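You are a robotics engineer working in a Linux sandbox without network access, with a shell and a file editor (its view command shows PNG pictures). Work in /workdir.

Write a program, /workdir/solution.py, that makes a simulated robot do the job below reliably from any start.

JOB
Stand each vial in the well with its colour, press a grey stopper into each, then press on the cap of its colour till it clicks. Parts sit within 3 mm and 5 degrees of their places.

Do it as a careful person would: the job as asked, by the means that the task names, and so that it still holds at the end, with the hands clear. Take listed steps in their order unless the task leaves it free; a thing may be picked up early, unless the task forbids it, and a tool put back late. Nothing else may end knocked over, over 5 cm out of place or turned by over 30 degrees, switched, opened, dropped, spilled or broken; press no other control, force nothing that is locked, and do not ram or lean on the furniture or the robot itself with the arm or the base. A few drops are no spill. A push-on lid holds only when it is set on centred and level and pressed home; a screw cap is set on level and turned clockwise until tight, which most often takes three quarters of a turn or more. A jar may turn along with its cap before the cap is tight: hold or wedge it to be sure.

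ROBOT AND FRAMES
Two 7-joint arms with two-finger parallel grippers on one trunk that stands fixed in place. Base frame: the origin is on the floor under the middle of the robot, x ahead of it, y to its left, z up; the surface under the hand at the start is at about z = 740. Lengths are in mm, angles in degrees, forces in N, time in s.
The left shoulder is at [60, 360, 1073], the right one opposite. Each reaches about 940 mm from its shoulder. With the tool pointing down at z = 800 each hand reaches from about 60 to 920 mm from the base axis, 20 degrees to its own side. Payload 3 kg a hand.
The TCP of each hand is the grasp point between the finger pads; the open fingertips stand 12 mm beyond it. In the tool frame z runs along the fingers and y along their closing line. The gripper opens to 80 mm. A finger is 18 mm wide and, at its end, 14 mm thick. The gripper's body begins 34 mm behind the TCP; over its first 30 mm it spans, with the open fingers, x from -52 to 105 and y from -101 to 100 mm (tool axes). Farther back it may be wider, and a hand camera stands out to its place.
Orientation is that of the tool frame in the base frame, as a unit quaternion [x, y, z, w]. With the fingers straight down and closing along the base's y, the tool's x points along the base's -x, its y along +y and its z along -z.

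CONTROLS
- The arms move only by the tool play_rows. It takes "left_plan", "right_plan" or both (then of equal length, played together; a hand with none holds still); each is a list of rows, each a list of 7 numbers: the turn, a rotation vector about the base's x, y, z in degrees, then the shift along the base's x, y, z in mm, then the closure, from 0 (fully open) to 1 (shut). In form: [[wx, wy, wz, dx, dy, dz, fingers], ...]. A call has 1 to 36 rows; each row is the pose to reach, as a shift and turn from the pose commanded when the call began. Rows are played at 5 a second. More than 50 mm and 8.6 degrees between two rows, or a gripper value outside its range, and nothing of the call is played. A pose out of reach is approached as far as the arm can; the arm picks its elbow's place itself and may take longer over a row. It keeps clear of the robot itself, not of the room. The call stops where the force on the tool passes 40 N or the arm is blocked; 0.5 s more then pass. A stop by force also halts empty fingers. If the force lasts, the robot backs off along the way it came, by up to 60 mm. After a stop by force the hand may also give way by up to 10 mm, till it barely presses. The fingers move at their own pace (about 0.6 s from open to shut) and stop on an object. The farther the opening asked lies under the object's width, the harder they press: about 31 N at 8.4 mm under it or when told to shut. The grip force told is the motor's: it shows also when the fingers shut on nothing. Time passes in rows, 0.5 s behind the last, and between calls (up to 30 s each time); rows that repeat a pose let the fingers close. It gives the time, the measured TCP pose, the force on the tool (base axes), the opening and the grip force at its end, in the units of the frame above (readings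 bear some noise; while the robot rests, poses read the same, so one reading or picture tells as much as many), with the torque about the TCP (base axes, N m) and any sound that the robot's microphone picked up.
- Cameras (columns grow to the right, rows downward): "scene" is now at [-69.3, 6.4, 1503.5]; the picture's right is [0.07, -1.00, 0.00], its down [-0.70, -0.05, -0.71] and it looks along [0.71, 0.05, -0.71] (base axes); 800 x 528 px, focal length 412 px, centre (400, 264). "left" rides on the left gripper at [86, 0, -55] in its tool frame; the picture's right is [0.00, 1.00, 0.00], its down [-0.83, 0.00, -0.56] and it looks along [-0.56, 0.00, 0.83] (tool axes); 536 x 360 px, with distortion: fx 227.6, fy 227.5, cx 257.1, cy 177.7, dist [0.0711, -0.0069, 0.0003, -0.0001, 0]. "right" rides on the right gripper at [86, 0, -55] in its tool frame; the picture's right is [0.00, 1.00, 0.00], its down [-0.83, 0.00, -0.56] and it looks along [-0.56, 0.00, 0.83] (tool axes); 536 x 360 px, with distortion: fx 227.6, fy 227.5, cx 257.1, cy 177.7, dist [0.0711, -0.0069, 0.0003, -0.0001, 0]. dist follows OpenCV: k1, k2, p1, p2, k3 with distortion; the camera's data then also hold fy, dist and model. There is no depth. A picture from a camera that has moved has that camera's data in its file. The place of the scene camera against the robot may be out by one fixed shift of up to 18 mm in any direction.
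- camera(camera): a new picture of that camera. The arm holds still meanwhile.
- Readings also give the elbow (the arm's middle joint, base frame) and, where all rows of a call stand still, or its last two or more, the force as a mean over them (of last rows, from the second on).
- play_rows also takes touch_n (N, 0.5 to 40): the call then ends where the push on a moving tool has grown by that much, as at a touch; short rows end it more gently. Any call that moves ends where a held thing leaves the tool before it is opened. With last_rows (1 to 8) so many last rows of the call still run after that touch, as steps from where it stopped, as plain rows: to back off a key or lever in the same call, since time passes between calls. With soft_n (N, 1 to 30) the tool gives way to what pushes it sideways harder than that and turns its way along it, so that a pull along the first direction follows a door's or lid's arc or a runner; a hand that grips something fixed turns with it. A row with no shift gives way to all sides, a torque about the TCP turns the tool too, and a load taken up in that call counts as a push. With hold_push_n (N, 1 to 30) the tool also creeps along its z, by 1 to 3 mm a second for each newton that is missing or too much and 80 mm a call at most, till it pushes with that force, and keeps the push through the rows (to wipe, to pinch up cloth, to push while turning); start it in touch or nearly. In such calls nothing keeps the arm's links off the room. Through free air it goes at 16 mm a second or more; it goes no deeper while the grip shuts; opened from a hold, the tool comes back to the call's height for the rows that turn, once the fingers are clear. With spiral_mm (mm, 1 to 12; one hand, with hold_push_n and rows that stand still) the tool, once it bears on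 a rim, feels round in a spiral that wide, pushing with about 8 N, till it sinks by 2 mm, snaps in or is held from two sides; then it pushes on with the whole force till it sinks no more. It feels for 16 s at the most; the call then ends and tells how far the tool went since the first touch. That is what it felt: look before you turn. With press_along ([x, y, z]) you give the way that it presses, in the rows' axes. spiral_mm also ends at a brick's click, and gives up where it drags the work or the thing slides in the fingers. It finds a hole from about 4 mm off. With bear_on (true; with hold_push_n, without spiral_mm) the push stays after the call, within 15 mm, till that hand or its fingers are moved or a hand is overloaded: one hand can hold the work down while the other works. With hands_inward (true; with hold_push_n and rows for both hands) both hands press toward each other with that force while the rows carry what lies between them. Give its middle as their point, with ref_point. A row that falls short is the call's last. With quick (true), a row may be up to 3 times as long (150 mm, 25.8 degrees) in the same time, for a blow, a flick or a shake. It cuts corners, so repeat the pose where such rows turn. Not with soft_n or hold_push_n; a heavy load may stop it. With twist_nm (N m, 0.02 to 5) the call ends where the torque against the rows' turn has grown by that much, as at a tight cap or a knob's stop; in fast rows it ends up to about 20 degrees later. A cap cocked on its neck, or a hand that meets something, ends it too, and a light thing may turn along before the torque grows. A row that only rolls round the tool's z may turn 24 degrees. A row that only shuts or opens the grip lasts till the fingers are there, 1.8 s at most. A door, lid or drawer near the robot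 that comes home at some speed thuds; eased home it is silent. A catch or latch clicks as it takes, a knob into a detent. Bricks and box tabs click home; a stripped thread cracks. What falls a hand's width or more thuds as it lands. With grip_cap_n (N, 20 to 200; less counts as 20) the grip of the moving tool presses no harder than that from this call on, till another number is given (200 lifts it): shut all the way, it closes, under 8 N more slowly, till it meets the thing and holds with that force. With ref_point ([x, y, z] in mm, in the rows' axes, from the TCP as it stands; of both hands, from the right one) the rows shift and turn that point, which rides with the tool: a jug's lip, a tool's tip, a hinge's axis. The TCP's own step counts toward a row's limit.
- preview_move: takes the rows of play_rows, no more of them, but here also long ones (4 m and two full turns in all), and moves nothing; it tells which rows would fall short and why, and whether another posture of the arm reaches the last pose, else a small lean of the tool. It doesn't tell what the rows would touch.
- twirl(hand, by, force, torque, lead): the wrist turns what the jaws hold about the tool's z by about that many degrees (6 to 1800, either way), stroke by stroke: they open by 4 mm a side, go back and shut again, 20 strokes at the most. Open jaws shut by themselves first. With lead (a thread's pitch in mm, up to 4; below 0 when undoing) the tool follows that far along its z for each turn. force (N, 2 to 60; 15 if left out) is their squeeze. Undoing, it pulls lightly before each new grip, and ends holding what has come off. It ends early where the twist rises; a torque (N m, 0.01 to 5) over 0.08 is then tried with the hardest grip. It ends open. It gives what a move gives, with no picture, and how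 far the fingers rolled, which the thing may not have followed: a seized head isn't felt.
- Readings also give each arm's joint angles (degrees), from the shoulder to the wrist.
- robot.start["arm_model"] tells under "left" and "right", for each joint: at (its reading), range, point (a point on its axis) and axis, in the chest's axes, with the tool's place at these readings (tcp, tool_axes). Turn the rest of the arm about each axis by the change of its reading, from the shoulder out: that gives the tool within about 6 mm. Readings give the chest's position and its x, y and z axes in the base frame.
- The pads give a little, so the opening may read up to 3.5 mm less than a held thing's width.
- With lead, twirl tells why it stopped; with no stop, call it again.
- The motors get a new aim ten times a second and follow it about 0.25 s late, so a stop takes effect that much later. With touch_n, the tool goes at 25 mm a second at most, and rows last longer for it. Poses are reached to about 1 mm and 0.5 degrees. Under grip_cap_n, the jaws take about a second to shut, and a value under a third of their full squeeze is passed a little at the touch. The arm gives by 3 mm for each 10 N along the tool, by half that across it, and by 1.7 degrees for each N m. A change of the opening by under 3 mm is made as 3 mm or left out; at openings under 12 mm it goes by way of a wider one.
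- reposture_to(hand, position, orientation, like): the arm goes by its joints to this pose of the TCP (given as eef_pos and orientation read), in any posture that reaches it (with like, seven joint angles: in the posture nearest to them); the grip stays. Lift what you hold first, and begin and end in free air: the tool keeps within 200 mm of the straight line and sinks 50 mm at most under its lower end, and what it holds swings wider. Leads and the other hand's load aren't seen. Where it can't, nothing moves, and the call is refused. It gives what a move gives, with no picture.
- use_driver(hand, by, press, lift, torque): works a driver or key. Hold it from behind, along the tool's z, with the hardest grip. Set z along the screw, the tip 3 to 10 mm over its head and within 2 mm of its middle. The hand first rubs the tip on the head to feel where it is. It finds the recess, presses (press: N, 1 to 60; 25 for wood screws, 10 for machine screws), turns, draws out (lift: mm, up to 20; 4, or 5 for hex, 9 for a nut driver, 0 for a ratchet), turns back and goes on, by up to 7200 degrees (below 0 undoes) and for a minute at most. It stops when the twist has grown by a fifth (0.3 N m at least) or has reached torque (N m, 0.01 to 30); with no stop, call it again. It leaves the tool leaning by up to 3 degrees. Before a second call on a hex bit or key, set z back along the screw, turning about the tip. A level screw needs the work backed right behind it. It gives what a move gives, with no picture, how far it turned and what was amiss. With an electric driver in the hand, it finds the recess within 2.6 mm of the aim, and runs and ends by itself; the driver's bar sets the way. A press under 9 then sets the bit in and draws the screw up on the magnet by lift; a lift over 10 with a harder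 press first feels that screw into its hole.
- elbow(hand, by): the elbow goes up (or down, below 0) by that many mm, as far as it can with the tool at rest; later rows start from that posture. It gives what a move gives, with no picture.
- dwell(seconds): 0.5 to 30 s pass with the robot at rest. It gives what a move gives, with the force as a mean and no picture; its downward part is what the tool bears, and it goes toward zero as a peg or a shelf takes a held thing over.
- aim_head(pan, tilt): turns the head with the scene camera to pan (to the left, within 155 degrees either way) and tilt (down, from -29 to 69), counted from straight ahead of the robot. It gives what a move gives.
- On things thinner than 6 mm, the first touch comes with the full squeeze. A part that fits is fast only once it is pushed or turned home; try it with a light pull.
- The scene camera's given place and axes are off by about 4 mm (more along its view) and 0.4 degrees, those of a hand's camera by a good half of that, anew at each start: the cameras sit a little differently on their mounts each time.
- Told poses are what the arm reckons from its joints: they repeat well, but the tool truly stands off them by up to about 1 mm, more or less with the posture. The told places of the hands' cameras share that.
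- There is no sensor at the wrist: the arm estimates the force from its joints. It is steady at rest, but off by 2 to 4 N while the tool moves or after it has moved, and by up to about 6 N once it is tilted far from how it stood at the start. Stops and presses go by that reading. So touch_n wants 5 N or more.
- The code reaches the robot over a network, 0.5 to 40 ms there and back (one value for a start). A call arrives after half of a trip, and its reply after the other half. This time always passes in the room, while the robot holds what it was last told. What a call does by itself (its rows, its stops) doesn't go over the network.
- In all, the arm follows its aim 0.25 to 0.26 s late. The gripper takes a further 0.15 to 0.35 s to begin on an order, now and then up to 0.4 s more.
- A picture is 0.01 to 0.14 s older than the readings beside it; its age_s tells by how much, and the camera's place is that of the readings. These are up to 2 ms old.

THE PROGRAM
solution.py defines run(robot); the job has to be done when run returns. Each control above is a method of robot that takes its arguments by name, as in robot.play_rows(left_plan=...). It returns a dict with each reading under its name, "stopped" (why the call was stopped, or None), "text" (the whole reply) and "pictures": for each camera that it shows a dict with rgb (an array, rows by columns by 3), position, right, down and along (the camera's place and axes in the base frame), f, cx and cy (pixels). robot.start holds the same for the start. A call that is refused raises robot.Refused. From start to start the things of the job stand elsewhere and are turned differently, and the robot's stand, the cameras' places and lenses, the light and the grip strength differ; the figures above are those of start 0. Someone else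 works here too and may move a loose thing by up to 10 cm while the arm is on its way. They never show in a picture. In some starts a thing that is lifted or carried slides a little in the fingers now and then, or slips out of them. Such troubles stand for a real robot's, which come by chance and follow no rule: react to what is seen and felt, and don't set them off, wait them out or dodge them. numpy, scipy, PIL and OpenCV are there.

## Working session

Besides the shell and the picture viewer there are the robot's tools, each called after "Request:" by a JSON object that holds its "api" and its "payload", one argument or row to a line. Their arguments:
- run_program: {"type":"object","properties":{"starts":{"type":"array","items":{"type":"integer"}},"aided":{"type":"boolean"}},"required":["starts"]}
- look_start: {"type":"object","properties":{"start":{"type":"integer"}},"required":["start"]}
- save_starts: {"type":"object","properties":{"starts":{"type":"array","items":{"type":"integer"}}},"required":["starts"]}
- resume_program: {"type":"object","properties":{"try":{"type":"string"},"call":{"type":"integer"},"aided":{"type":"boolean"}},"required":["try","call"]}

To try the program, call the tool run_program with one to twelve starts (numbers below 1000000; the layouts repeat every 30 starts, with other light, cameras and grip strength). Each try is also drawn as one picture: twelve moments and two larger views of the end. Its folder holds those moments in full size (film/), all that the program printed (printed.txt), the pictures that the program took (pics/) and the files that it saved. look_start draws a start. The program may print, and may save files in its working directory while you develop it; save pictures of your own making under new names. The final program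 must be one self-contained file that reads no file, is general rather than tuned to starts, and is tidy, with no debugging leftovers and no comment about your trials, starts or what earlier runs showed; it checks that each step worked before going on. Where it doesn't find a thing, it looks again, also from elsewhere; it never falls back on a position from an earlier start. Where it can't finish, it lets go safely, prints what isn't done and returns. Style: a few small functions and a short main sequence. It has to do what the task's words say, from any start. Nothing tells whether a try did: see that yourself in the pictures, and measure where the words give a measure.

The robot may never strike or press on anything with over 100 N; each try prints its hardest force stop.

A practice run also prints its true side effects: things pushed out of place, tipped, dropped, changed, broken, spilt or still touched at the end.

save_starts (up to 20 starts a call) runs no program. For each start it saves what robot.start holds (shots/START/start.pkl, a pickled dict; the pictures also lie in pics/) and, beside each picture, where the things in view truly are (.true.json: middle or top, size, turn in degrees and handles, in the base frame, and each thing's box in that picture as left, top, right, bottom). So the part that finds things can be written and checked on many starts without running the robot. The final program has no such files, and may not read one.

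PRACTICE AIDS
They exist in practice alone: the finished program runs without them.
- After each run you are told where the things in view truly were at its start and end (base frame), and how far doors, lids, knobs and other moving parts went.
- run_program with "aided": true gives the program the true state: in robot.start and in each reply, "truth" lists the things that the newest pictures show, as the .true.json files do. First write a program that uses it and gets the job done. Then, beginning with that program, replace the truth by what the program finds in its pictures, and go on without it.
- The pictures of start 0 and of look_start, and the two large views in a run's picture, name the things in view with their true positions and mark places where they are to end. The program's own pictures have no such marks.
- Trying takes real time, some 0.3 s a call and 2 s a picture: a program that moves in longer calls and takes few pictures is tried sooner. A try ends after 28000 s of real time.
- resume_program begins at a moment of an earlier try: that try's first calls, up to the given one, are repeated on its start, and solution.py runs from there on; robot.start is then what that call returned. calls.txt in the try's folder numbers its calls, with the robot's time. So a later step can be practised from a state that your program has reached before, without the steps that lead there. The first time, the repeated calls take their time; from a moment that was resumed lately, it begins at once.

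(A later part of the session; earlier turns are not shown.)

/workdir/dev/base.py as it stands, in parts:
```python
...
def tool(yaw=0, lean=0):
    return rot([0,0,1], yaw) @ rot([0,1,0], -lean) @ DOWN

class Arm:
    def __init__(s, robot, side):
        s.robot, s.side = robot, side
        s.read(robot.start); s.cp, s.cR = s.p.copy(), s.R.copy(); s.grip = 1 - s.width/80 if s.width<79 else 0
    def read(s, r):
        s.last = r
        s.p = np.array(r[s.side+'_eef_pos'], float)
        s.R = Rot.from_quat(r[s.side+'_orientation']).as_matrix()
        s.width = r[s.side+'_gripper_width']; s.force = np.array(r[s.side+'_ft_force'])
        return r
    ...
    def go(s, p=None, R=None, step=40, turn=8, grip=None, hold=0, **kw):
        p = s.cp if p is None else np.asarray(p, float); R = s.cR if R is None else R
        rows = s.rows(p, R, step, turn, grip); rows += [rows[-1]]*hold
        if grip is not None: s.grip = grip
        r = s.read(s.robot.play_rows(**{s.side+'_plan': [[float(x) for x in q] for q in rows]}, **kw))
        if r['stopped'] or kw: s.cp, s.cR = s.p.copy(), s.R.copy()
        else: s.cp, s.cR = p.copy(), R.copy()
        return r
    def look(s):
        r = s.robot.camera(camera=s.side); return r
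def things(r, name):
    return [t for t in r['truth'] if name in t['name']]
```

```bash
cd /workdir; ls -R runs/004_start0 | head -100; cat runs/004_start0/calls.txt; cut -c1-400 runs/004_start0/printed.txt
```

```text
runs/004_start0:
calls.txt
film
film.png
pics
printed.txt
solution.py

runs/004_start0/film:
00_0s.png
01_0s.png
02_6s.png
03_6s.png
04_11s.png
05_11s.png
06_18s.png
07_18s.png
08_21s.png
09_21s.png
10_21s.png
11_21s.png

runs/004_start0/pics:
000_left.json
000_left.png
000_right.json
000_right.png
000_scene.json
000_scene.png
002_left.json
002_left.png
004_left.json
004_left.png
006_left.json
006_left.png
009_left.json
009_left.png
011_left.json
011_left.png
016_right.json
016_right.png
018_right.json
018_right.png
020_right.json
020_right.png
023_right.json
023_right.png
025_right.json
025_right.png
027_scene.json
027_scene.png
1 1.6 s play_rows
2 1.6 s camera
3 2.5 s play_rows
4 2.6 s camera
5 3.9 s play_rows
6 4.0 s camera
7 5.9 s play_rows
8 5.9 s camera
9 7.1 s play_rows
10 7.1 s camera
11 8.4 s play_rows
12 11.2 s play_rows
13 13.1 s play_rows
14 13.2 s camera
15 14.1 s play_rows
16 14.1 s camera
17 15.1 s play_rows
18 15.1 s camera
19 17.6 s play_rows
20 17.7 s camera
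21 18.6 s play_rows
22 18.6 s camera
23 20.8 s play_rows
24 20.8 s camera
25 20.9 s preview_move
<class 'list'> [{'name': 'capping block', 'centre': [651.0, -14.0, 763.0], 'size': [240.0, 80.0, 28.0], 'yaw': -95.0, 'tilt': 0, 'foot_top_z': [749.0, 777.0]}, {'name': 'red label vial', 'centre': [754.0, 268.0, 796.0], 'size': [52.0, 52.0, 94.0], 'yaw': -166.0, 'tilt': 0, 'foot_top_z': [749.0, 843.0]}, {'name': 'green label vial', 'centre': [602.0, 261.0, 796.0], 'size': [52.0, 52.0, 94.0], 'yaw'
clock: 1.6
left_eef_pos: [601.8, 261.2, 950.3]
left_orientation: [0.0, 1.0, -0.001, -0.001]
left_ft_force: [-0.2, -0.1, -0.3]
left_wrist_torque: [-0.1, -0.02, -0.06]
left_gripper_width: 80.0
left_gripper_force: 0.1
left_joint angles: [11.9, 9.5, -1.7, 125.5, 0.6, 45.0, 9.9]
left_elbow: [191.0, 334.9, 1371.1]
right_eef_pos: [620.4, -242.5, 1080.3]
right_orientation: [0.0, 1.0, 0.0, 0.0]
right_ft_force: [0.0, 1.2, -1.2]
right_wrist_torque: [-0.15, 0.04, 0.09]
right_gripper_width: 80.0
right_gripper_force: 0.0
right_joint angles: [7.1, 4.0, 4.8, 112.2, -0.4, 63.8, 12.1]
right_elbow: [161.9, -340.2, 1383.1]
left joints allow a turn about the tool's z of: [220.0, -110.0]
chest position: [-0.3, -0.2, 1073.0]
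chest axes: [[1.0, 0.0, 0.0002], [0.0, 1.0, 0.0001], [-0.0002, -0.0001, 1.0]]
head pan, tilt: [3.8, 45.0]
dict_keys(['stopped', 'text', 'clock', 'left_eef_pos', 'left_orientation', 'left_ft_force', 'left_wrist_torque', 'left_gripper_width', 'left_gripper_force', 'left_joint angles', 'left_elbow', 'right_eef_pos', 'right_orientation', 'right_ft_force', 'right_wrist_torque', 'right_gripper_width', 'right_gripper_force', 'right_joint angles', 'right_elbow', "left joints allow a turn about the tool's z of
clock: 17.6
left_eef_pos: [449.7, 400.4, 1000.2]
left_orientation: [-0.002, 1.0, 0.001, 0.001]
left_ft_force: [-0.3, -0.2, -0.4]
left_mean force: [-0.33, -0.07, -0.47]
left_wrist_torque: [-0.08, 0.08, -0.02]
left_gripper_width: 80.0
left_gripper_force: 0.0
left_joint angles: [10.1, -22.6, -16.2, 152.7, -8.2, 49.2, 0.5]
left_elbow: [17.3, 391.1, 1394.9]
right_eef_pos: [600.2, -175.7, 786.9]
right_orientation: [-0.004, 1.0, 0.009, 0.006]
right_ft_force: [-0.4, -0.1, 0.3]
right_mean force: [-0.14, 0.24, 1.02]
right_wrist_torque: [-0.07, 0.0, 0.18]
right_gripper_width: 0.0
right_gripper_force: 22.7
right_joint angles: [12.5, 31.5, 5.8, 122.2, -5.3, 25.6, 21.6]
right_elbow: [287.9, -301.0, 1299.0]
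right joints allow a turn about the tool's z of: [140.0, -270.0]
chest position: [-0.1, -0.1, 1073.0]
chest axes: [[1.0, 0.0, 0.0], [0.0, 1.0, 0.0], [0.0, 0.0, 1.0]]
head pan, tilt: [3.8, 45.0]
stops so far: 1, the hardest at 40 N
[{'name': 'capping block', 'centre': [651.0, -14.0, 763.0], 'size': [240.0, 80.0, 28.0], 'yaw': -95.0, 'tilt': 0, 'foot_top_z': [749.0, 777.0]}, {'name': 'red label vial', 'centre': [754.0, 268.0, 796.0], 'size': [52.0, 52.0, 94.0], 'yaw': -166.0, 'tilt': 0, 'foot_top_z': [749.0, 843.0]}, {'name': 'green label vial', 'centre': [602.0, 261.0, 796.0], 'size': [52.0, 52.0, 94.0], 'yaw': -60.0, 'tilt'
{'stopped': None, 'text': 'right hand would fall short: row 1 (row 1: the arm is stretched; short by 29.0 mm and 0.0 degrees; no clear posture reaches the last pose from here)', 'right hand would fall short': 'row 1 (row 1: the arm is stretched; short by 29.0 mm and 0.0 degrees; no clear posture reaches the last pose from here)', 'truth': [{'name': 'capping block', 'centre': [651.0, -14.0, 763.0],
```

View /workdir/runs/004_start0/film.png

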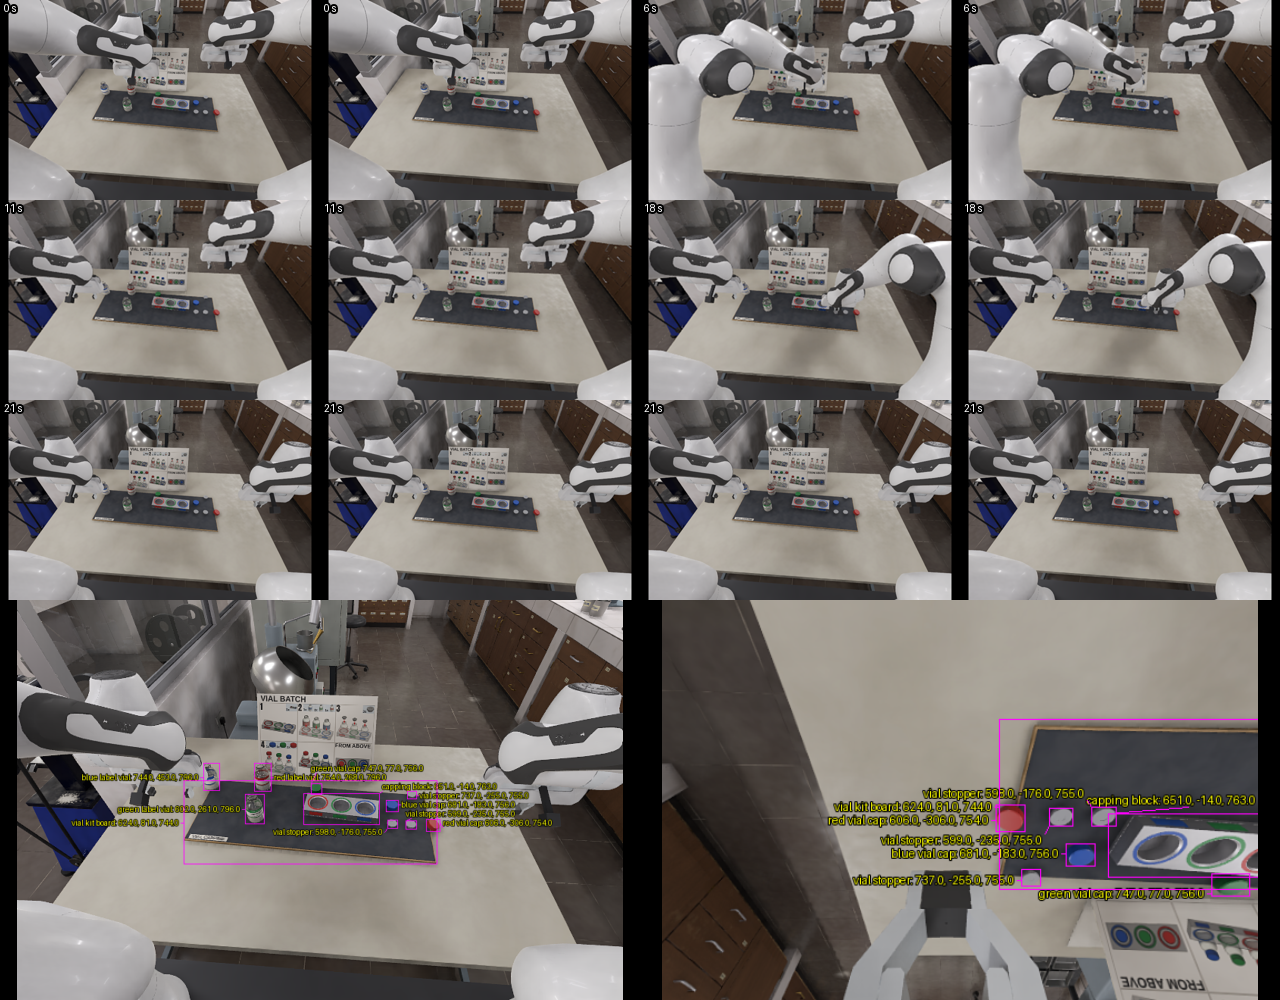

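```bash
cd /workdir; cat > grid.py <<'E'
import sys,cv2,numpy as np
out,k,nc=sys.argv[1],float(sys.argv[2]),int(sys.argv[3])
ims=[]
for f in sys.argv[4:]:
    box=None
    if '@' in f: f,b=f.split('@'); box=[int(x) for x in b.split(',')]
    im=cv2.imread(f)
    if box: im=im[box[1]:box[3],box[0]:box[2]]
    im=cv2.resize(im,None,fx=k,fy=k,interpolation=cv2.INTER_CUBIC if k>1 else cv2.INTER_AREA)
    cv2.putText(im,f.split('/')[-1][:-4],(5,16),0,.5,(0,255,255),1)
    ims.append(im)
H=max(i.shape[0] for i in ims);W=max(i.shape[1] for i in ims)
ims=[cv2.copyMakeBorder(i,0,H-i.shape[0],0,W-i.shape[1],0) for i in ims]
while len(ims)%nc: ims.append(np.zeros_like(ims[0]))
cv2.imwrite(out,np.vstack([np.hstack(ims[i:i+nc]) for i in range(0,len(ims),nc)]))
E
P=runs/004_start0/pics; python grid.py v/a.png 1.5 2 $P/002_left.png $P/004_left.png $P/006_left.png $P/009_left.png $P/011_left.png $P/018_right.png; python grid.py v/b.png 4 1 $P/006_left.png@130,100,400,360
```

```text
(no output)
```

View /workdir/v/a.png

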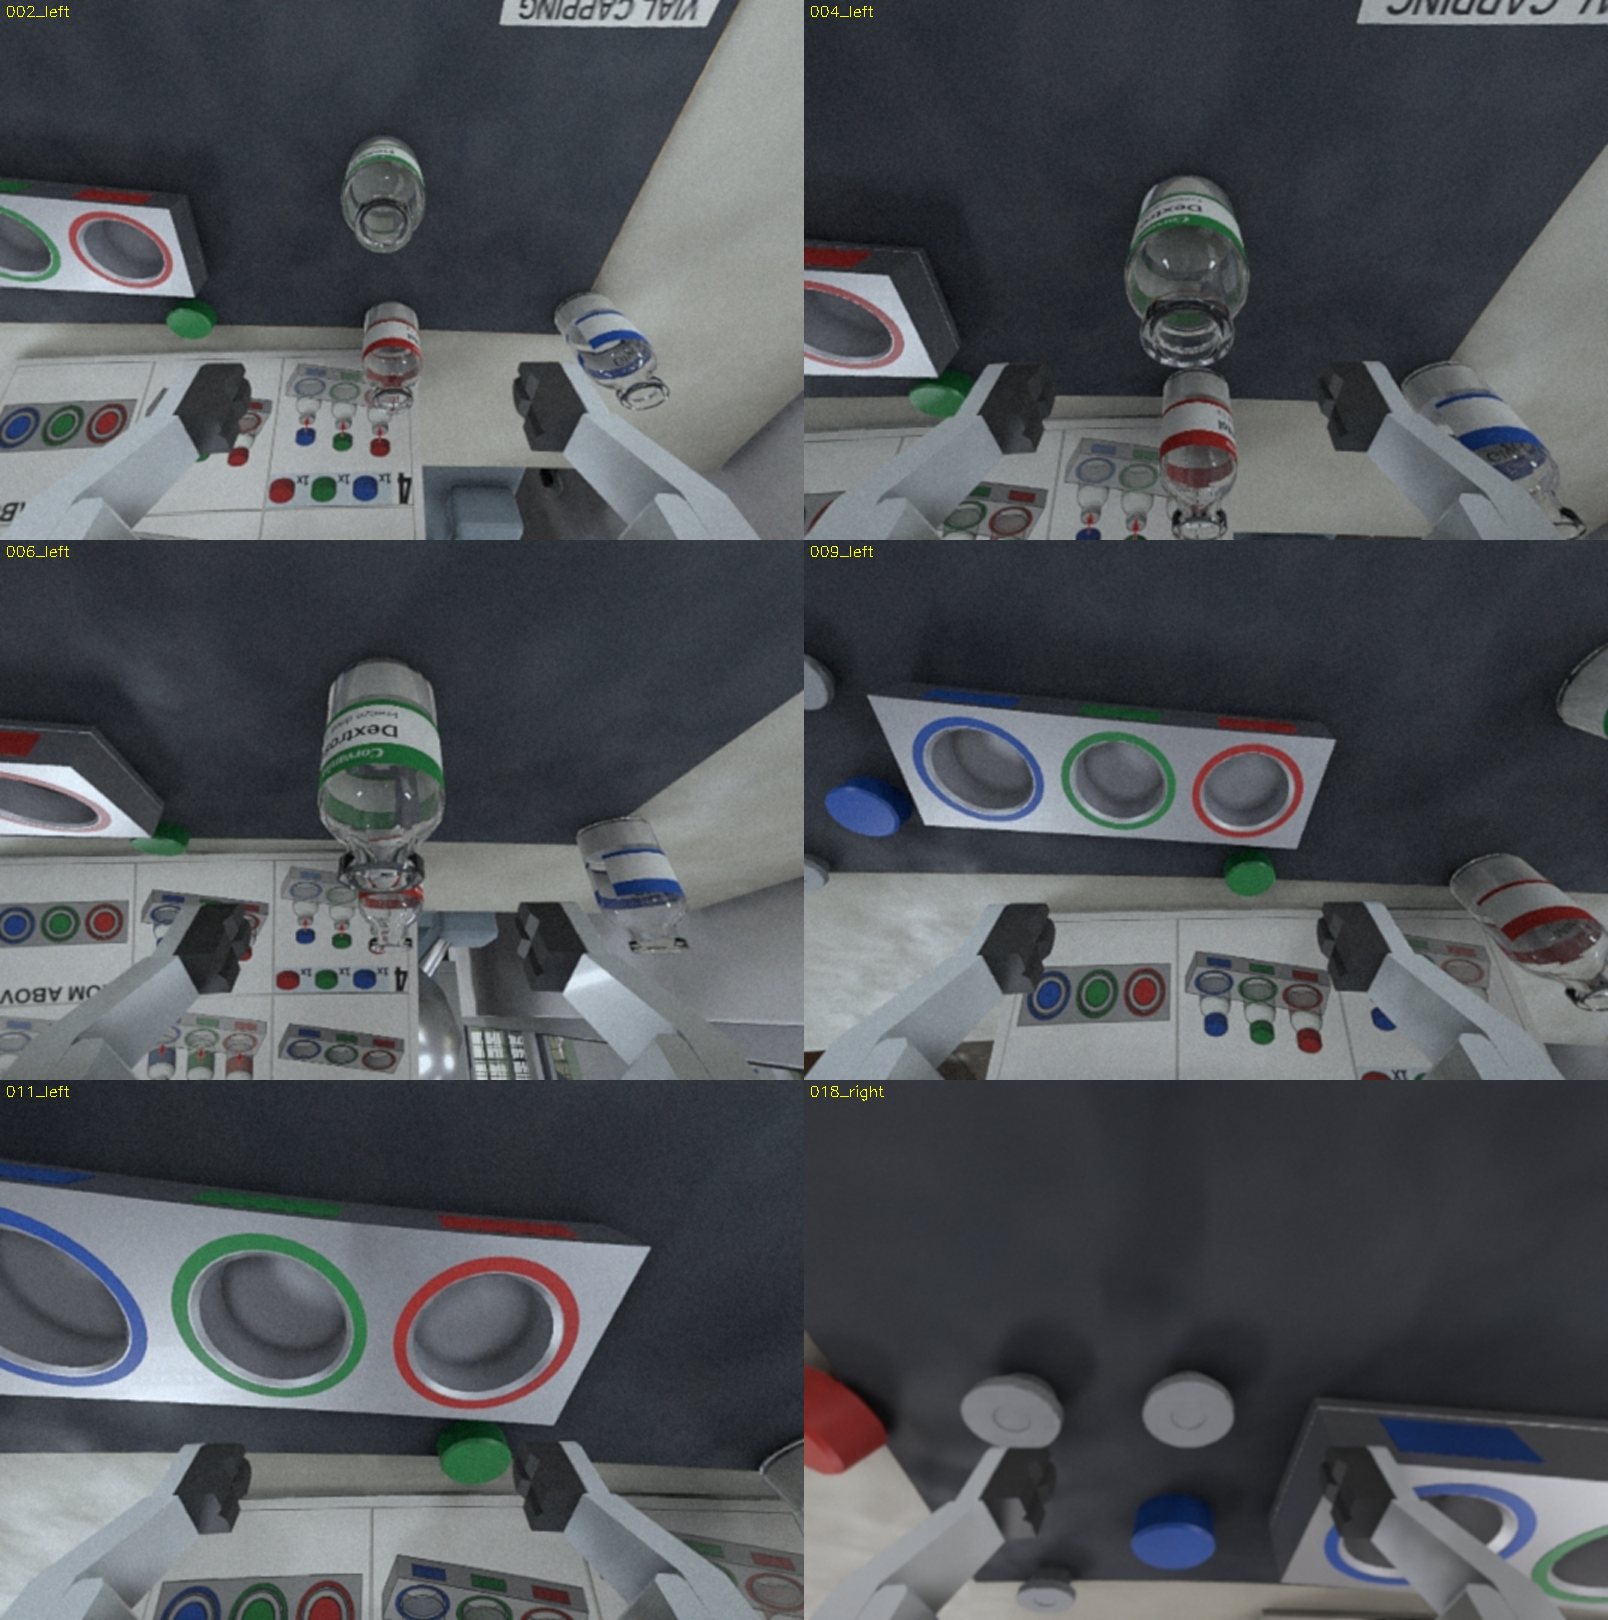

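View /workdir/v/b.png

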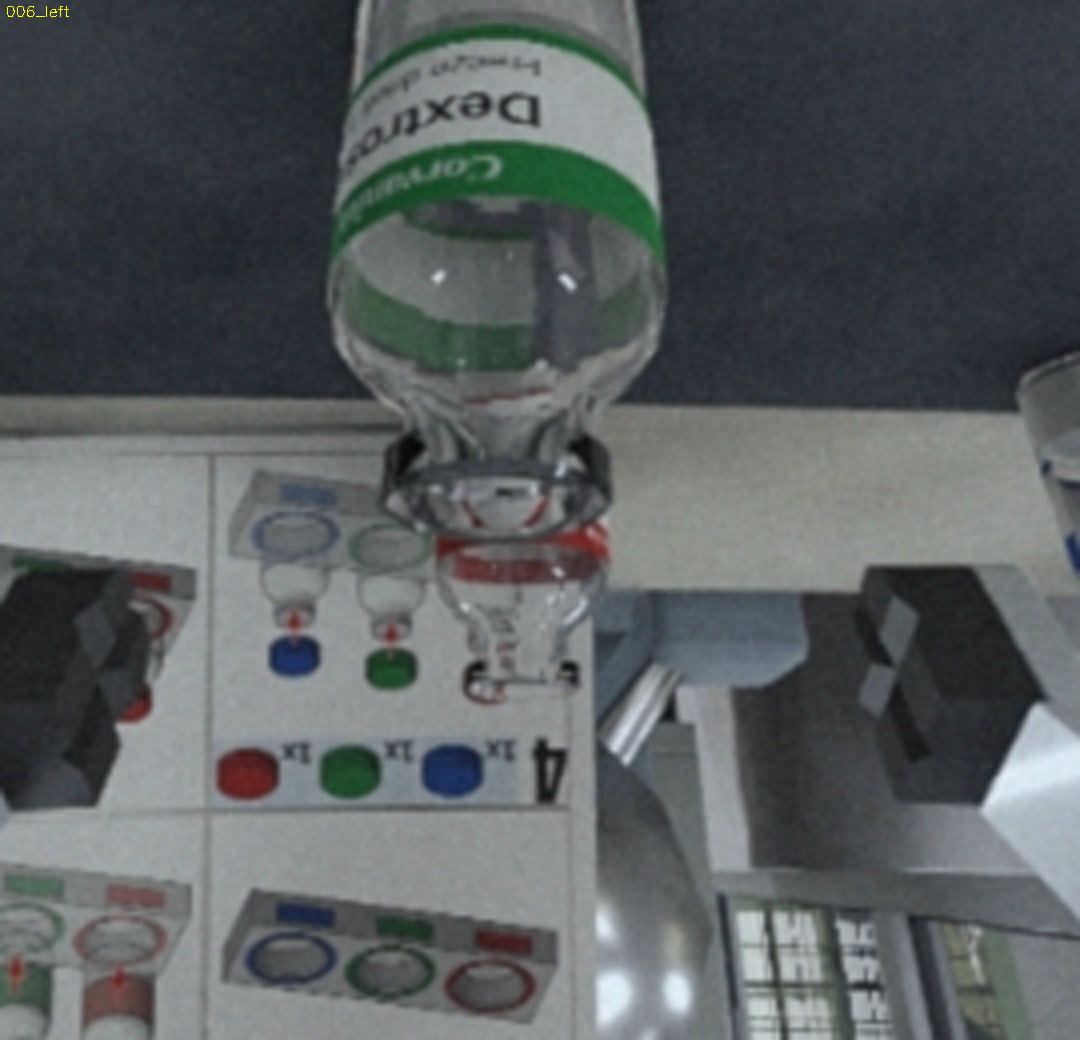

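```bash
cd /workdir; cat > dev/cam.py <<'E'
import numpy as np, cv2, json
class Pic:
    def __init__(s, d):
        s.rgb = d['rgb']; s.pos = np.array(d['position'], float)
        A = np.array([d['right'], d['down'], d['along']], float)
        u, _, vt = np.linalg.svd(A); s.A = u @ vt
        s.fx = d['f']; s.fy = d.get('fy', d['f']); s.c = np.array([d['cx'], d['cy']])
        s.k = np.array(d.get('dist', [0]*5), float)
    def px(s, P):
        q = (np.asarray(P, float) - s.pos) @ s.A.T
        x, y = q[..., 0]/q[..., 2], q[..., 1]/q[..., 2]; r2 = x*x + y*y
        k1, k2, p1, p2, k3 = s.k; g = 1 + r2*(k1 + r2*(k2 + r2*k3))
        return np.stack([s.fx*(x*g + 2*p1*x*y + p2*(r2+2*x*x)) + s.c[0], s.fy*(y*g + p1*(r2+2*y*y) + 2*p2*x*y) + s.c[1]], -1)
    def ray(s, uv):
        K = np.array([[s.fx,0,s.c[0]],[0,s.fy,s.c[1]],[0,0,1]])
        n = cv2.undistortPoints(np.asarray(uv,float).reshape(-1,1,2), K, s.k).reshape(-1,2)
        d = np.c_[n, np.ones(len(n))] @ s.A
        return d/np.linalg.norm(d,axis=1,keepdims=True)
    def on(s, uv, z):
        d = s.ray(uv); return s.pos + d*((z - s.pos[2])/d[:,2:])
def load(f):
    d = json.load(open(f[:-4]+'.json')); d['rgb'] = cv2.imread(f)[:,:,::-1].copy(); return Pic(d)
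def rect(p, x0, x1, y0, y1, z, k=4):
    X, Y = np.meshgrid(np.arange(x1, x0, -1/k), np.arange(y1, y0, -1/k), indexing='ij')
    uv = p.px(np.stack([X, Y, X*0+z], -1)).astype(np.float32)
    return cv2.remap(p.rgb, uv[...,0], uv[...,1], cv2.INTER_CUBIC)
E
cat > t1.py <<'E'
import sys; sys.path.insert(0,'dev')
from cam import *
P='runs/004_start0/pics/'
out=[]
for n in ['009_left','011_left']:
    p=load(P+n+'.png')
    im=rect(p,590,710,-150,120,777,5)
    out.append(im)
    f=im.astype(float)
    for name,c in zip('rgb',range(3)):
        s=(f[...,c]-np.delete(f,c,2).max(2))/(f.max(2)+10)
        m=(s>0.2).astype(np.uint8)
        cs,h=cv2.findContours(m,cv2.RETR_CCOMP,cv2.CHAIN_APPROX_NONE)
        for q in cs:
            if len(q)>600:
                (u,v),(a,b),t=cv2.fitEllipse(q); print(n,name,round(710-v/5,1),round(120-u/5,1),round(a/5,1),round(b/5,1))
cv2.imwrite('v/a.png',np.vstack(out)[:,:,::-1])
E
python t1.py
cat > dev/e2.py <<'E'
def show(tag, A, r, *names):
    print(tag, 'stop:', r['stopped'], 'p', A.p, 'F', A.force, 'w', A.width, r[A.side+'_gripper_force'])
    for l in r['text'].split('\n'):
        if not any(l.startswith(k) for k in ['left','right','chest','head','clock']): print('     |', l)
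def tr(A, name):
    r = A.look(); print('   truth', [(t['name'], t['centre'], t['tilt']) for t in things(r, name)])
def run(robot):
    L, R = Arm(robot,'left'), Arm(robot,'right')
    S = robot.start
    v = np.array(things(S,'green label')[0]['centre'])
    b = np.array(things(S,'block')[0]['centre'])
    L.go([v[0], v[1], 900], tool())
    L.go([v[0], v[1], 839], tool(), step=20); L.look()
    show('grip', L, L.go(grip=1, hold=4)); tr(L,'green label')
    show('lift', L, L.go([v[0], v[1], 900], step=20, hold=3)); tr(L,'green label')
    L.go([b[0], b[1], 900]); tr(L,'green label')
    show('down', L, L.go([b[0], b[1], 830], step=5, touch_n=8)); tr(L,'green label')
    show('open', L, L.go(grip=0.3, hold=2)); tr(L,'green label')
    L.go([b[0], b[1], 920]); tr(L,'green label')
    L.go([500, 300, 1000])
    s = np.array(things(S,'stopper')[2]['centre'])
    R.go([s[0], s[1], 850], tool(90), grip=0.4); R.look()
    R.go([s[0], s[1], 775], step=20); R.look()
    show('touch', R, R.go([s[0], s[1], 755], step=4, touch_n=6)); R.look()
    R.go(R.p+[0,0,2])
    show('grip', R, R.go(grip=1, hold=4)); tr(R,'stopper')
    show('lift', R, R.go([s[0], s[1], 900], step=30, hold=3)); tr(R,'stopper')
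    R.go([b[0], b[1], 900], tool(0)); tr(R,'stopper')
    R.go([b[0], b[1], 872]); tr(R,'stopper')
    show('down', R, R.go([b[0], b[1], 840], step=2, touch_n=6)); tr(R,'stopper')
    for k in range(6):
        show('push', R, R.go(R.cp-[0,0,2], hold=3)); tr(R,'stopper')
        if R.force[2] > 30: break
    show('open', R, R.go(grip=0.3, hold=2)); tr(R,'stopper')
    R.go([b[0], b[1], 900]); tr(R,'stopper')
    s = np.array(things(S,'green vial cap')[0]['centre'])
    R.go([s[0], s[1], 900], tool(0), grip=0.3); R.look()
    R.go([s[0], s[1], 790], step=20); R.look()
    show('down', R, R.go([s[0], s[1], 764], step=4, touch_n=6)); R.look()
    show('grip', R, R.go(grip=1, hold=4)); tr(R,'green vial cap')
    show('lift', R, R.go([s[0], s[1], 900], step=30, hold=3)); tr(R,'green vial cap')
    R.go([b[0], b[1], 900], tool(0)); tr(R,'green vial cap')
    R.go([b[0], b[1], 880]); tr(R,'green vial cap')
    show('down', R, R.go([b[0], b[1], 840], step=2, touch_n=6)); tr(R,'green vial cap')
    for k in range(7):
        show('push', R, R.go(R.cp-[0,0,2], hold=3)); tr(R,'green vial cap')
        if R.force[2] > 32: break
    show('open', R, R.go(grip=0.2, hold=2)); tr(R,'green vial cap')
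    R.go([b[0], b[1], 900]); tr(R,'')
E
cat dev/base.py dev/e2.py > solution.py
```

```text
009_left r 658.2 61.1 67.3 67.7
009_left r 658.2 61.2 56.9 57.5
009_left g 651.2 -15.9 66.0 66.2
009_left g 651.6 -16.4 58.9 59.5
009_left b 644.4 -93.8 67.4 68.0
009_left b 645.0 -93.9 58.0 58.2
011_left r 657.9 61.7 66.9 67.2
011_left r 657.9 61.9 56.9 57.4
011_left g 651.0 -15.0 63.1 63.4
011_left b 645.2 -91.5 60.7 63.9
```

Request:
{"api": "run_program", "payload": {
  "starts": [0],
  "aided": true
}}

```text
start 0: the program ran to its end; ended at 78 s after 83 calls; force stops 1, the hardest at 42 N; side effects: none; picture: runs/005_start0/film.png
truly, at the start (base frame, mm): capping block middle [651.0, -14.0, 763.0], turned -95.0 degrees; red label vial middle [754.0, 268.0, 796.0], turned -166.0 degrees; green label vial middle [602.0, 261.0, 796.0], turned -60.0 degrees; blue label vial middle [744.0, 453.0, 796.0], turned 167.0 degrees; vial stopper middle [737.0, -255.0, 755.0], turned -2.0 degrees; vial stopper middle [598.0, -176.0, 755.0], turned 7.0 degrees; vial stopper middle [599.0, -235.0, 755.0], turned -38.0 degrees; red vial cap middle [606.0, -306.0, 754.0], turned -159.0 degrees; green vial cap middle [747.0, 77.0, 756.0], turned 124.0 degrees; blue vial cap middle [681.0, -183.0, 756.0], turned 87.0 degrees; vial kit board middle [624.0, 81.0, 744.0], turned -92.0 degrees
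truly, at the end (base frame, mm): capping block middle [592.0, -36.0, 763.0], turned -90.0 degrees; red label vial middle [755.0, 268.0, 796.0], turned -166.0 degrees; green label vial middle [593.0, -37.0, 802.0], turned -54.0 degrees; blue label vial middle [744.0, 454.0, 796.0], turned 167.0 degrees; vial stopper middle [737.0, -255.0, 755.0], turned -2.0 degrees; vial stopper middle [599.0, -176.0, 755.0], turned 7.0 degrees; vial stopper middle [593.0, -37.0, 848.0], turned -124.0 degrees; red vial cap middle [606.0, -306.0, 754.0], turned -159.0 degrees; green vial cap middle [666.0, -14.0, 756.0], turned 121.0 degrees; blue vial cap middle [681.0, -183.0, 756.0], turned 87.0 degrees; vial kit board middle [624.0, 81.0, 744.0], turned -92.0 degrees; vial leaflet middle [902.0, 87.0, 873.0], turned -89.0 degrees
own stop: None p [736.4  69.5 773.9] F [-0.9 -0.2  0.4] w 56.0 0.1
grip stop: None p [736.6  69.7 773.6] F [-1.6  0.2 -0.1] w 35.4 30.8
   truth [('green vial cap', [750.0, 69.0, 757.0], 1)]
lift stop: None p [736.6  69.7 773.7] F [-1.6  0.3 -0.1] w 35.4 31.0
   truth [('green vial cap', [750.0, 69.0, 757.0], 1)]
   truth [('green vial cap', [655.0, -22.0, 758.0], 0)]
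   truth [('green vial cap', [656.0, -20.0, 757.0], 0)]
down stop: None p [651.2 -14.1 838.4] F [-0.8 -1.1 -1.1] w 34.8 30.2
     | stops so far: 1, the hardest at 42 N
   truth [('green vial cap', [666.0, -14.0, 822.0], 1)]
push stop: None p [651.2 -14.  837. ] F [-0.7 -0.1 -0.9] w 34.8 29.3
     | stops so far: 1, the hardest at 42 N
   truth [('green vial cap', [666.0, -14.0, 820.0], 1)]
push stop: None p [651.2 -13.9 834.8] F [-0.3  0.1  0.3] w 34.8 29.9
     | stops so far: 1, the hardest at 42 N
   truth [('green vial cap', [666.0, -14.0, 818.0], 1)]
push stop: None p [651.1 -14.  833. ] F [ 0.7 -0.7 -0.1] w 34.8 29.8
     | stops so far: 1, the hardest at 42 N
   truth [('green vial cap', [666.0, -14.0, 816.0], 1)]
push stop: None p [651.1 -14.1 830.8] F [-1.1 -0.8 -0.2] w 34.8 29.4
     | stops so far: 1, the hardest at 42 N
   truth [('green vial cap', [666.0, -14.0, 814.0], 1)]
push stop: None p [651.2 -14.1 828.9] F [ 0.4  0.1 -0.8] w 34.8 29.5
     | stops so far: 1, the hardest at 42 N
   truth [('green vial cap', [666.0, -14.0, 812.0], 1)]
push stop: None p [651.3 -13.9 826.9] F [0.2 0.2 0. ] w 34.8 29.3
     | stops so far: 1, the hardest at 42 N
   truth [('green vial cap', [666.0, -14.0, 810.0], 1)]
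push stop: None p [651.2 -14.  824.7] F [-0.2 -0.3 -0.5] w 34.8 29.7
     | stops so far: 1, the hardest at 42 N
   truth [('green vial cap', [666.0, -14.0, 808.0], 1)]
open stop: None p [651.2 -14.  824.7] F [-0.2 -0.4 -0.2] w 63.8 0.0
     | stops so far: 1, the hardest at 42 N
   truth [('green vial cap', [666.0, -14.0, 756.0], 0)]
   truth [('capping block', [592.0, -36.0, 763.0], 0), ('red label vial', [755.0, 268.0, 796.0], 0), ('green label vial', [593.0, -37.0, 802.0], 0), ('blue label vial', [744.0, 454.0, 796.0], 0), ('vial stopper', [737.0, -255.0, 755.0], 0), ('vial stopper', [599.0, -176.0, 755.0], 0), ('vial stopper', [593.0, -37.0, 848.0], 0), ('red vial cap', [606.0, -306.0, 754.0], 21), ('green vial cap', [666.0, -14.0, 756.0], 0), ('blue vial cap', [681.0, -183.0, 756.0], 0), ('vial kit board', [624.0, 81.0, 744.0], 0), ('vial leaflet', [902.0, 87.0, 873.0], 0)]
```

```bash
cd /workdir; cut -c1-300 runs/005_start0/printed.txt | head -60; ls runs/005_start0/pics/*.png | tr '\n' ' ' | sed 's#runs/005_start0/pics/##g'
```

```text
grip stop: None p [602.2 260.9 838.9] F [ 0.  -0.5 -0.8] w 31.6 30.8
   truth [('green label vial', [602.0, 261.0, 796.0], 0)]
lift stop: None p [602.2 261.  900.5] F [ 0.4 -1.3 -2.8] w 31.6 31.4
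   truth [('green label vial', [602.0, 261.0, 858.0], 0)]
   truth [('green label vial', [651.0, -14.0, 858.0], 1)]
down stop: stopped in row 14 (left hand): the force on the tool changed by as much as was asked; the commanded pose now lies on the row's line, as far along as the tool got p [651.5 -14.6 845.2] F [-0.5 -0.7 -1.5] w 31.6 30.7
     | stopped in row 14 (left hand): the force on the tool changed by as much as was asked; the commanded pose now lies on the row's line, as far along as the tool got
   truth [('green label vial', [651.0, -15.0, 802.0], 0)]
open stop: None p [651.4 -13.7 844.9] F [-0.4 -0.8 -1.8] w 55.7 0.0
   truth [('green label vial', [651.0, -14.0, 802.0], 0)]
   truth [('green label vial', [651.0, -14.0, 802.0], 0)]
touch stop: stopped in row 5 (right hand): the force on the tool changed by as much as was asked; the commanded pose now lies on the row's line, as far along as the tool got p [ 599.  -234.4  761.2] F [-0.7  0.9  0.6] w 48.1 0.0
     | stopped in row 5 (right hand): the force on the tool changed by as much as was asked; the commanded pose now lies on the row's line, as far along as the tool got
grip stop: None p [ 598.8 -234.4  762.5] F [-1.5  0.3  0.4] w 28.1 31.3
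   truth [('vial stopper', [737.0, -255.0, 755.0], 0), ('vial stopper', [598.0, -176.0, 755.0], 0), ('vial stopper', [599.0, -235.0, 756.0], 0)]
lift stop: None p [ 598.7 -235.5  899.8] F [-1.7 -1.1 -1.1] w 28.1 31.1
   truth [('vial stopper', [737.0, -255.0, 755.0], 0), ('vial stopper', [598.0, -176.0, 755.0], 0), ('vial stopper', [599.0, -236.0, 892.0], 0)]
   truth [('vial stopper', [737.0, -255.0, 755.0], 0), ('vial stopper', [598.0, -176.0, 755.0], 0), ('vial stopper', [650.0, -15.0, 893.0], 0)]
   truth [('vial stopper', [737.0, -255.0, 755.0], 0), ('vial stopper', [598.0, -176.0, 755.0], 0), ('vial stopper', [650.0, -15.0, 865.0], 0)]
down stop: stopped in row 9 (right hand): the force on the tool changed by as much as was asked; the commanded pose now lies on the row's line, as far along as the tool got p [651.8 -14.3 861.4] F [ 0.6 -0.1  0.8] w 28.1 30.9
     | stopped in row 9 (right hand): the force on the tool changed by as much as was asked; the commanded pose now lies on the row's line, as far along as the tool got
   truth [('vial stopper', [737.0, -255.0, 755.0], 0), ('vial stopper', [598.0, -176.0, 755.0], 0), ('vial stopper', [651.0, -14.0, 854.0], 0)]
push stop: None p [651.4 -14.4 861.4] F [-0.3 -0.7  3.6] w 28.1 31.2
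   truth [('vial stopper', [737.0, -255.0, 755.0], 0), ('vial stopper', [598.0, -176.0, 755.0], 0), ('vial stopper', [651.0, -14.0, 854.0], 0)]
push stop: None p [651.7 -14.3 861.4] F [-1.3 -1.8  7.2] w 28.1 31.2
   truth [('vial stopper', [737.0, -255.0, 755.0], 0), ('vial stopper', [598.0, -176.0, 755.0], 0), ('vial stopper', [651.0, -14.0, 854.0], 0)]
push stop: None p [651.7 -14.2 861.3] F [-0.8 -2.5 10.2] w 28.1 31.5
   truth [('vial stopper', [737.0, -255.0, 755.0], 0), ('vial stopper', [598.0, -176.0, 755.0], 0), ('vial stopper', [651.0, -14.0, 854.0], 0)]
push stop: None p [651.9 -14.1 861.3] F [-1.4 -3.1 13.7] w 28.1 31.0
   truth [('vial stopper', [737.0, -255.0, 755.0], 0), ('vial stopper', [598.0, -176.0, 755.0], 0), ('vial stopper', [651.0, -14.0, 854.0], 0)]
push stop: None p [652.2 -14.  861.3] F [-2.9 -3.7 17.2] w 28.1 31.6
   truth [('vial stopper', [737.0, -255.0, 755.0], 0), ('vial stopper', [599.0, -176.0, 755.0], 0), ('vial stopper', [652.0, -14.0, 854.0], 0)]
push stop: None p [652.3 -14.  861.3] F [-3.  -3.9 20.2] w 28.1 31.4
   truth [('vial stopper', [737.0, -255.0, 755.0], 0), ('vial stopper', [599.0, -176.0, 755.0], 0), ('vial stopper', [652.0, -14.0, 854.0], 0)]
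open stop: None p [652.7 -13.7 860.8] F [-0.6  0.  -0.4] w 56.0 0.1
   truth [('vial stopper', [737.0, -255.0, 755.0], 0), ('vial stopper', [599.0, -176.0, 755.0], 0), ('vial stopper', [652.0, -13.0, 848.0], 0)]
   truth [('vial stopper', [737.0, -255.0, 755.0], 0), ('vial stopper', [599.0, -176.0, 755.0], 0), ('vial stopper', [652.0, -13.0, 848.0], 0)]
down stop: None p [736.4  69.5 773.9] F [-0.9 -0.2  0.4] w 56.0 0.1
grip stop: None p [736.6  69.7 773.6] F [-1.6  0.2 -0.1] w 35.4 30.8
   truth [('green vial cap', [750.0, 69.0, 757.0], 1)]
lift stop: None p [736.6  69.7 773.7] F [-1.6  0.3 -0.1] w 35.4 31.0
   truth [('green vial cap', [750.0, 69.0, 757.0], 1)]
   truth [('green vial cap', [655.0, -22.0, 758.0], 0)]
   truth [('green vial cap', [656.0, -20.0, 757.0], 0)]
down stop: None p [651.2 -14.1 838.4] F [-0.8 -1.1 -1.1] w 34.8 30.2
     | stops so far: 1, the hardest at 42 N
   truth [('green vial cap', [666.0, -14.0, 822.0], 1)]
push stop: None p [651.2 -14.  837. ] F [-0.7 -0.1 -0.9] w 34.8 29.3
     | stops so far: 1, the hardest at 42 N
   truth [('green vial cap', [666.0, -14.0, 820.0], 1)]
push stop: None p [651.2 -13.9 834.8] F [-0.3  0.1  0.3] w 34.8 29.9
     | stops so far: 1, the hardest at 42 N
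   truth [('green vial cap', [666.0, -14.0, 818.0], 1)]
push stop: None p [651.1 -14.  833. ] F [ 0.7 -0.7 -0.1] w 34.8 29.8
     | stops so far: 1, the hardest at 42 N
   truth [('green vial cap', [666.0, -14.0, 816.0], 1)]
push stop: None p [651.1 -14.1 830.8] F [-1.1 -0.8 -0.2] w 34.8 29.4
     | stops so far: 1, the hardest at 42 N
   truth [('green vial cap', [666.0, -14.0, 814.0], 1)]
push stop: None p [651.2 -14.1 828.9] F [ 0.4  0.1 -0.8] w 34.8 29.5
000_left.png 000_right.png 000_scene.png 003_left.png 006_left.png 008_left.png 010_left.png 013_left.png 015_left.png 017_left.png 021_right.png 023_right.png 025_right.png 029_right.png 031_right.png 034_right.png 036_right.png 038_right.png 040_right.png 043_right.png 045_right.png 047_right.png 049_right.png 052_right.png 054_right.png 056_right.png 058_right.png 061_right.png 063_right.png 065_right.png 068_right.png 070_right.png 072_right.png 075_right.png 077_right.png 079_right.png 081_right.png 084_right.png 086_right.png 088_right.png 090_right.png 093_right.png 095_right.png 
```

```bash
cd /workdir; python - <<'E'
s=open('dev/base.py').read()
s=s.replace("""        if r['stopped'] or kw: s.cp, s.cR = s.p.copy(), s.R.copy()
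        else: s.cp, s.cR = p.copy(), R.copy()
""","""        s.cp, s.cR = s.p.copy(), s.R.copy()
""")
s+='''
def show(tag, A, r, *names):
    print(tag, 'stop:', bool(r['stopped']), 'p', A.p, 'F', A.force, r.get(A.side+'_mean force'), 'w', A.width, r[A.side+'_gripper_force'])
    for l in r['text'].split('\\n'):
        if not any(l.startswith(k) for k in ['left_','right_','left joints','right joints','chest','head','clock']): print('     |', l, [k for k in r if not k.startswith(('left','right','chest','head','clock','text','stopped','truth','pictures'))])
def tr(A, name):
    r = A.look(); print('   truth', [(t['name'], t['centre'], t['tilt'], t['foot_top_z']) for t in things(r, name)])
'''
open('dev/base.py','w').write(s)
E
cat > dev/e3.py <<'E'
def run(robot):
    L, R = Arm(robot,'left'), Arm(robot,'right')
    S = robot.start
    v = np.array(things(S,'blue label')[0]['centre'])
    b = np.array([644.4,-90.5])
    R.go([500,-400,1000])
    L.go([v[0], v[1], 920], tool())
    L.go([v[0], v[1], 839], tool(), step=20)
    show('grip', L, L.go(grip=1, hold=4)); 
    show('lift', L, L.go([v[0], v[1], 960], step=20, hold=3)); 
    L.go([b[0], b[1], 960]); L.go([b[0], b[1], 890])
    show('down', L, L.go([b[0], b[1], 830], step=5, touch_n=8))
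    show('open', L, L.go(grip=0.3, hold=2)); tr(L,'blue label')
    L.go([b[0], b[1], 960])
    L.go([500, 300, 1000])
    s = np.array(things(S,'stopper')[2]['centre'])
    R.go([s[0], s[1], 850], tool(90), grip=0.4)
    R.go([s[0], s[1], 775], step=20)
    R.go([s[0], s[1], 767], step=20)
    show('grip', R, R.go(grip=1, hold=4))
    R.go([s[0], s[1], 900], step=30, hold=3); tr(R,'stopper')
    R.go([b[0], b[1], 900], tool(0))
    R.go([b[0], b[1], 878]); tr(R,'stopper')
    show('down', R, R.go([b[0], b[1], 840], step=2, touch_n=6)); tr(R,'stopper')
    show('open', R, R.go(grip=0.4, hold=2)); tr(R,'stopper')
    R.go([b[0], b[1], 880]); R.go(grip=1,hold=2); tr(R,'stopper')
    show('down', R, R.go([b[0], b[1], 840], step=2, touch_n=5)); tr(R,'stopper')
    for k in range(10):
        show('push', R, R.go(R.cp-[0,0,2], hold=3))
        if R.force[2] > 30: break
    tr(R,'stopper')
    R.go([b[0], b[1], 920]); tr(R,'stopper')
    s = np.array(things(S,'blue vial cap')[0]['centre'])
    R.go([s[0], s[1], 920], tool(-65), grip=0.3); R.look()
    R.go([s[0], s[1], 790], step=20); R.look()
    show('down', R, R.go([s[0], s[1], 767], step=4, touch_n=6)); R.look()
    show('grip', R, R.go(grip=1, hold=4)); tr(R,'blue vial cap')
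    show('lift', R, R.go([s[0], s[1], 920], step=30, hold=3)); tr(R,'blue vial cap')
    R.go([b[0], b[1], 920], tool(0))
    R.go([b[0], b[1], 880]); tr(R,'blue vial cap')
    show('down', R, R.go([b[0], b[1], 840], step=2, touch_n=6)); tr(R,'blue vial cap')
    show('open', R, R.go(grip=0.3, hold=2)); tr(R,'blue vial cap')
    R.go([b[0], b[1], 890]); R.go(grip=1,hold=2); tr(R,'blue vial cap')
    show('down', R, R.go([b[0], b[1], 840], step=2, touch_n=5)); tr(R,'blue vial cap')
    for k in range(11):
        show('push', R, R.go(R.cp-[0,0,2], hold=3))
        if R.force[2] > 33: break
    tr(R,'blue vial cap')
    R.go([b[0], b[1], 920],grip=0.4); tr(R,'blue')
    R.go([b[0]-60, b[1], 880],tool(0,30)); tr(R,'blue')
    R.go([520, -100, 1000], tool(0))
    robot.aim_head(pan=-10, tilt=40); robot.camera(camera='scene')
    L.go([520, 180, 1000], tool(-90, 40)); L.look()
    R.go([520, -100, 1000], tool(90)); L.look(); robot.camera(camera='scene')
    R.go(grip=0); L.look()
    R.go([520, -100, 1000], tool(0)); L.look()
E
cat dev/base.py dev/e3.py > solution.py
```

```text
(no output)
```

Request:
{"api": "run_program", "payload": {
  "starts": [0],
  "aided": true
}}

```text
start 0: the program ran to its end; ended at 115 s after 91 calls; force stops 0; side effects: none; picture: runs/006_start0/film.png
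truly, at the start (base frame, mm): capping block middle [651.0, -14.0, 763.0], turned -95.0 degrees; red label vial middle [754.0, 268.0, 796.0], turned -166.0 degrees; green label vial middle [602.0, 261.0, 796.0], turned -60.0 degrees; blue label vial middle [744.0, 453.0, 796.0], turned 167.0 degrees; vial stopper middle [737.0, -255.0, 755.0], turned -2.0 degrees; vial stopper middle [598.0, -176.0, 755.0], turned 7.0 degrees; vial stopper middle [599.0, -235.0, 755.0], turned -38.0 degrees; red vial cap middle [606.0, -306.0, 754.0], turned -159.0 degrees; green vial cap middle [747.0, 77.0, 756.0], turned 124.0 degrees; blue vial cap middle [681.0, -183.0, 756.0], turned 87.0 degrees; vial kit board middle [624.0, 81.0, 744.0], turned -92.0 degrees
truly, at the end (base frame, mm): capping block middle [652.0, -14.0, 763.0], turned -95.0 degrees; red label vial middle [755.0, 268.0, 796.0], turned -166.0 degrees; green label vial middle [602.0, 261.0, 796.0], turned -60.0 degrees; blue label vial middle [645.0, -91.0, 802.0], turned 167.0 degrees; vial stopper middle [738.0, -255.0, 755.0], turned -2.0 degrees; vial stopper middle [599.0, -176.0, 755.0], turned 7.0 degrees; vial stopper middle [645.0, -91.0, 847.0], turned -121.0 degrees; red vial cap middle [606.0, -306.0, 754.0], turned -159.0 degrees; green vial cap middle [748.0, 77.0, 756.0], turned 124.0 degrees; blue vial cap middle [682.0, -183.0, 756.0], turned 87.0 degrees; vial kit board middle [625.0, 81.0, 744.0], turned -92.0 degrees; vial leaflet middle [902.0, 87.0, 873.0], turned -89.0 degrees
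 684.  -181.   799.2] F [-1.6  1.3 -0.7] [-1.26, 1.17, -0.18] w 0.0 21.5
   truth [('blue vial cap', [681.0, -183.0, 756.0], 0, [749.0, 764.0])]
lift stop: False p [ 680.8 -182.8  920. ] F [-1.6 -0.3 -0.6] [-1.41, -0.37, -0.45] w 0.0 21.5
   truth [('blue vial cap', [681.0, -183.0, 756.0], 0, [749.0, 764.0])]
   truth [('blue vial cap', [681.0, -183.0, 756.0], 0, [749.0, 764.0])]
down stop: True p [645.3 -90.8 865.7] F [-0.7  1.1 -0.6] None w 0.0 21.5
     | stopped in row 10 (right hand): the force on the tool changed by as much as was asked; the commanded pose now lies on the row's line, as far along as the tool got []
   truth [('blue vial cap', [681.0, -183.0, 756.0], 0, [749.0, 764.0])]
open stop: False p [644.5 -91.1 865.9] F [-0.9  0.8 -0.5] [-0.93, 0.87, -0.22] w 56.3 0.1
   truth [('blue vial cap', [681.0, -183.0, 756.0], 0, [749.0, 764.0])]
   truth [('blue vial cap', [681.0, -183.0, 756.0], 0, [749.0, 764.0])]
down stop: True p [644.7 -90.4 865.6] F [-0.4 -0.9  0.5] None w 0.0 24.6
     | stopped in row 15 (right hand): the force on the tool changed by as much as was asked; the commanded pose now lies on the row's line, as far along as the tool got []
   truth [('blue vial cap', [681.0, -183.0, 756.0], 0, [749.0, 764.0])]
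push stop: False p [644.9 -90.3 865.5] F [-1.1 -1.3  4. ] [-1.18, -1.31, 4.07] w 0.0 24.5
push stop: False p [644.8 -90.2 865.5] F [-0.4 -1.4  7.5] [-0.44, -1.3, 7.54] w 0.0 24.0
push stop: False p [645.2 -90.  865.5] F [-3.1 -1.2 12. ] [-3.11, -1.27, 11.94] w 0.0 24.2
push stop: False p [645.2 -90.  865.4] F [-2.9 -1.8 15.3] [-3.0, -1.83, 15.26] w 0.0 24.5
push stop: False p [645.3 -89.9 865.7] F [-4.1 -2.4 19.1] [-4.11, -2.43, 19.04] w 0.0 24.1
push stop: False p [645.5 -89.8 865.7] F [-5.5 -3.1 23. ] [-5.44, -3.07, 22.98] w 0.0 24.5
push stop: False p [645.7 -90.  865.7] F [-6.6 -2.6 26.6] [-6.7, -2.61, 26.58] w 0.0 24.3
push stop: False p [646.2 -89.8 865.6] F [-8.  -4.3 30.7] [-8.06, -4.15, 30.58] w 0.0 24.3
push stop: False p [646.1 -90.  865.6] F [-7.  -3.  32.7] [-7.17, -3.38, 32.93] w 0.0 24.4
push stop: False p [646.3 -89.7 865.6] F [-8.4 -5.1 37. ] [-8.33, -5.14, 36.94] w 0.0 23.9
   truth [('blue vial cap', [682.0, -183.0, 756.0], 0, [749.0, 764.0])]
   truth [('blue label vial', [645.0, -91.0, 802.0], 0, [755.0, 849.0]), ('blue vial cap', [682.0, -183.0, 756.0], 0, [749.0, 764.0])]
   truth [('blue label vial', [645.0, -91.0, 802.0], 0, [755.0, 849.0]), ('blue vial cap', [682.0, -183.0, 756.0], 0, [749.0, 764.0])]
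```

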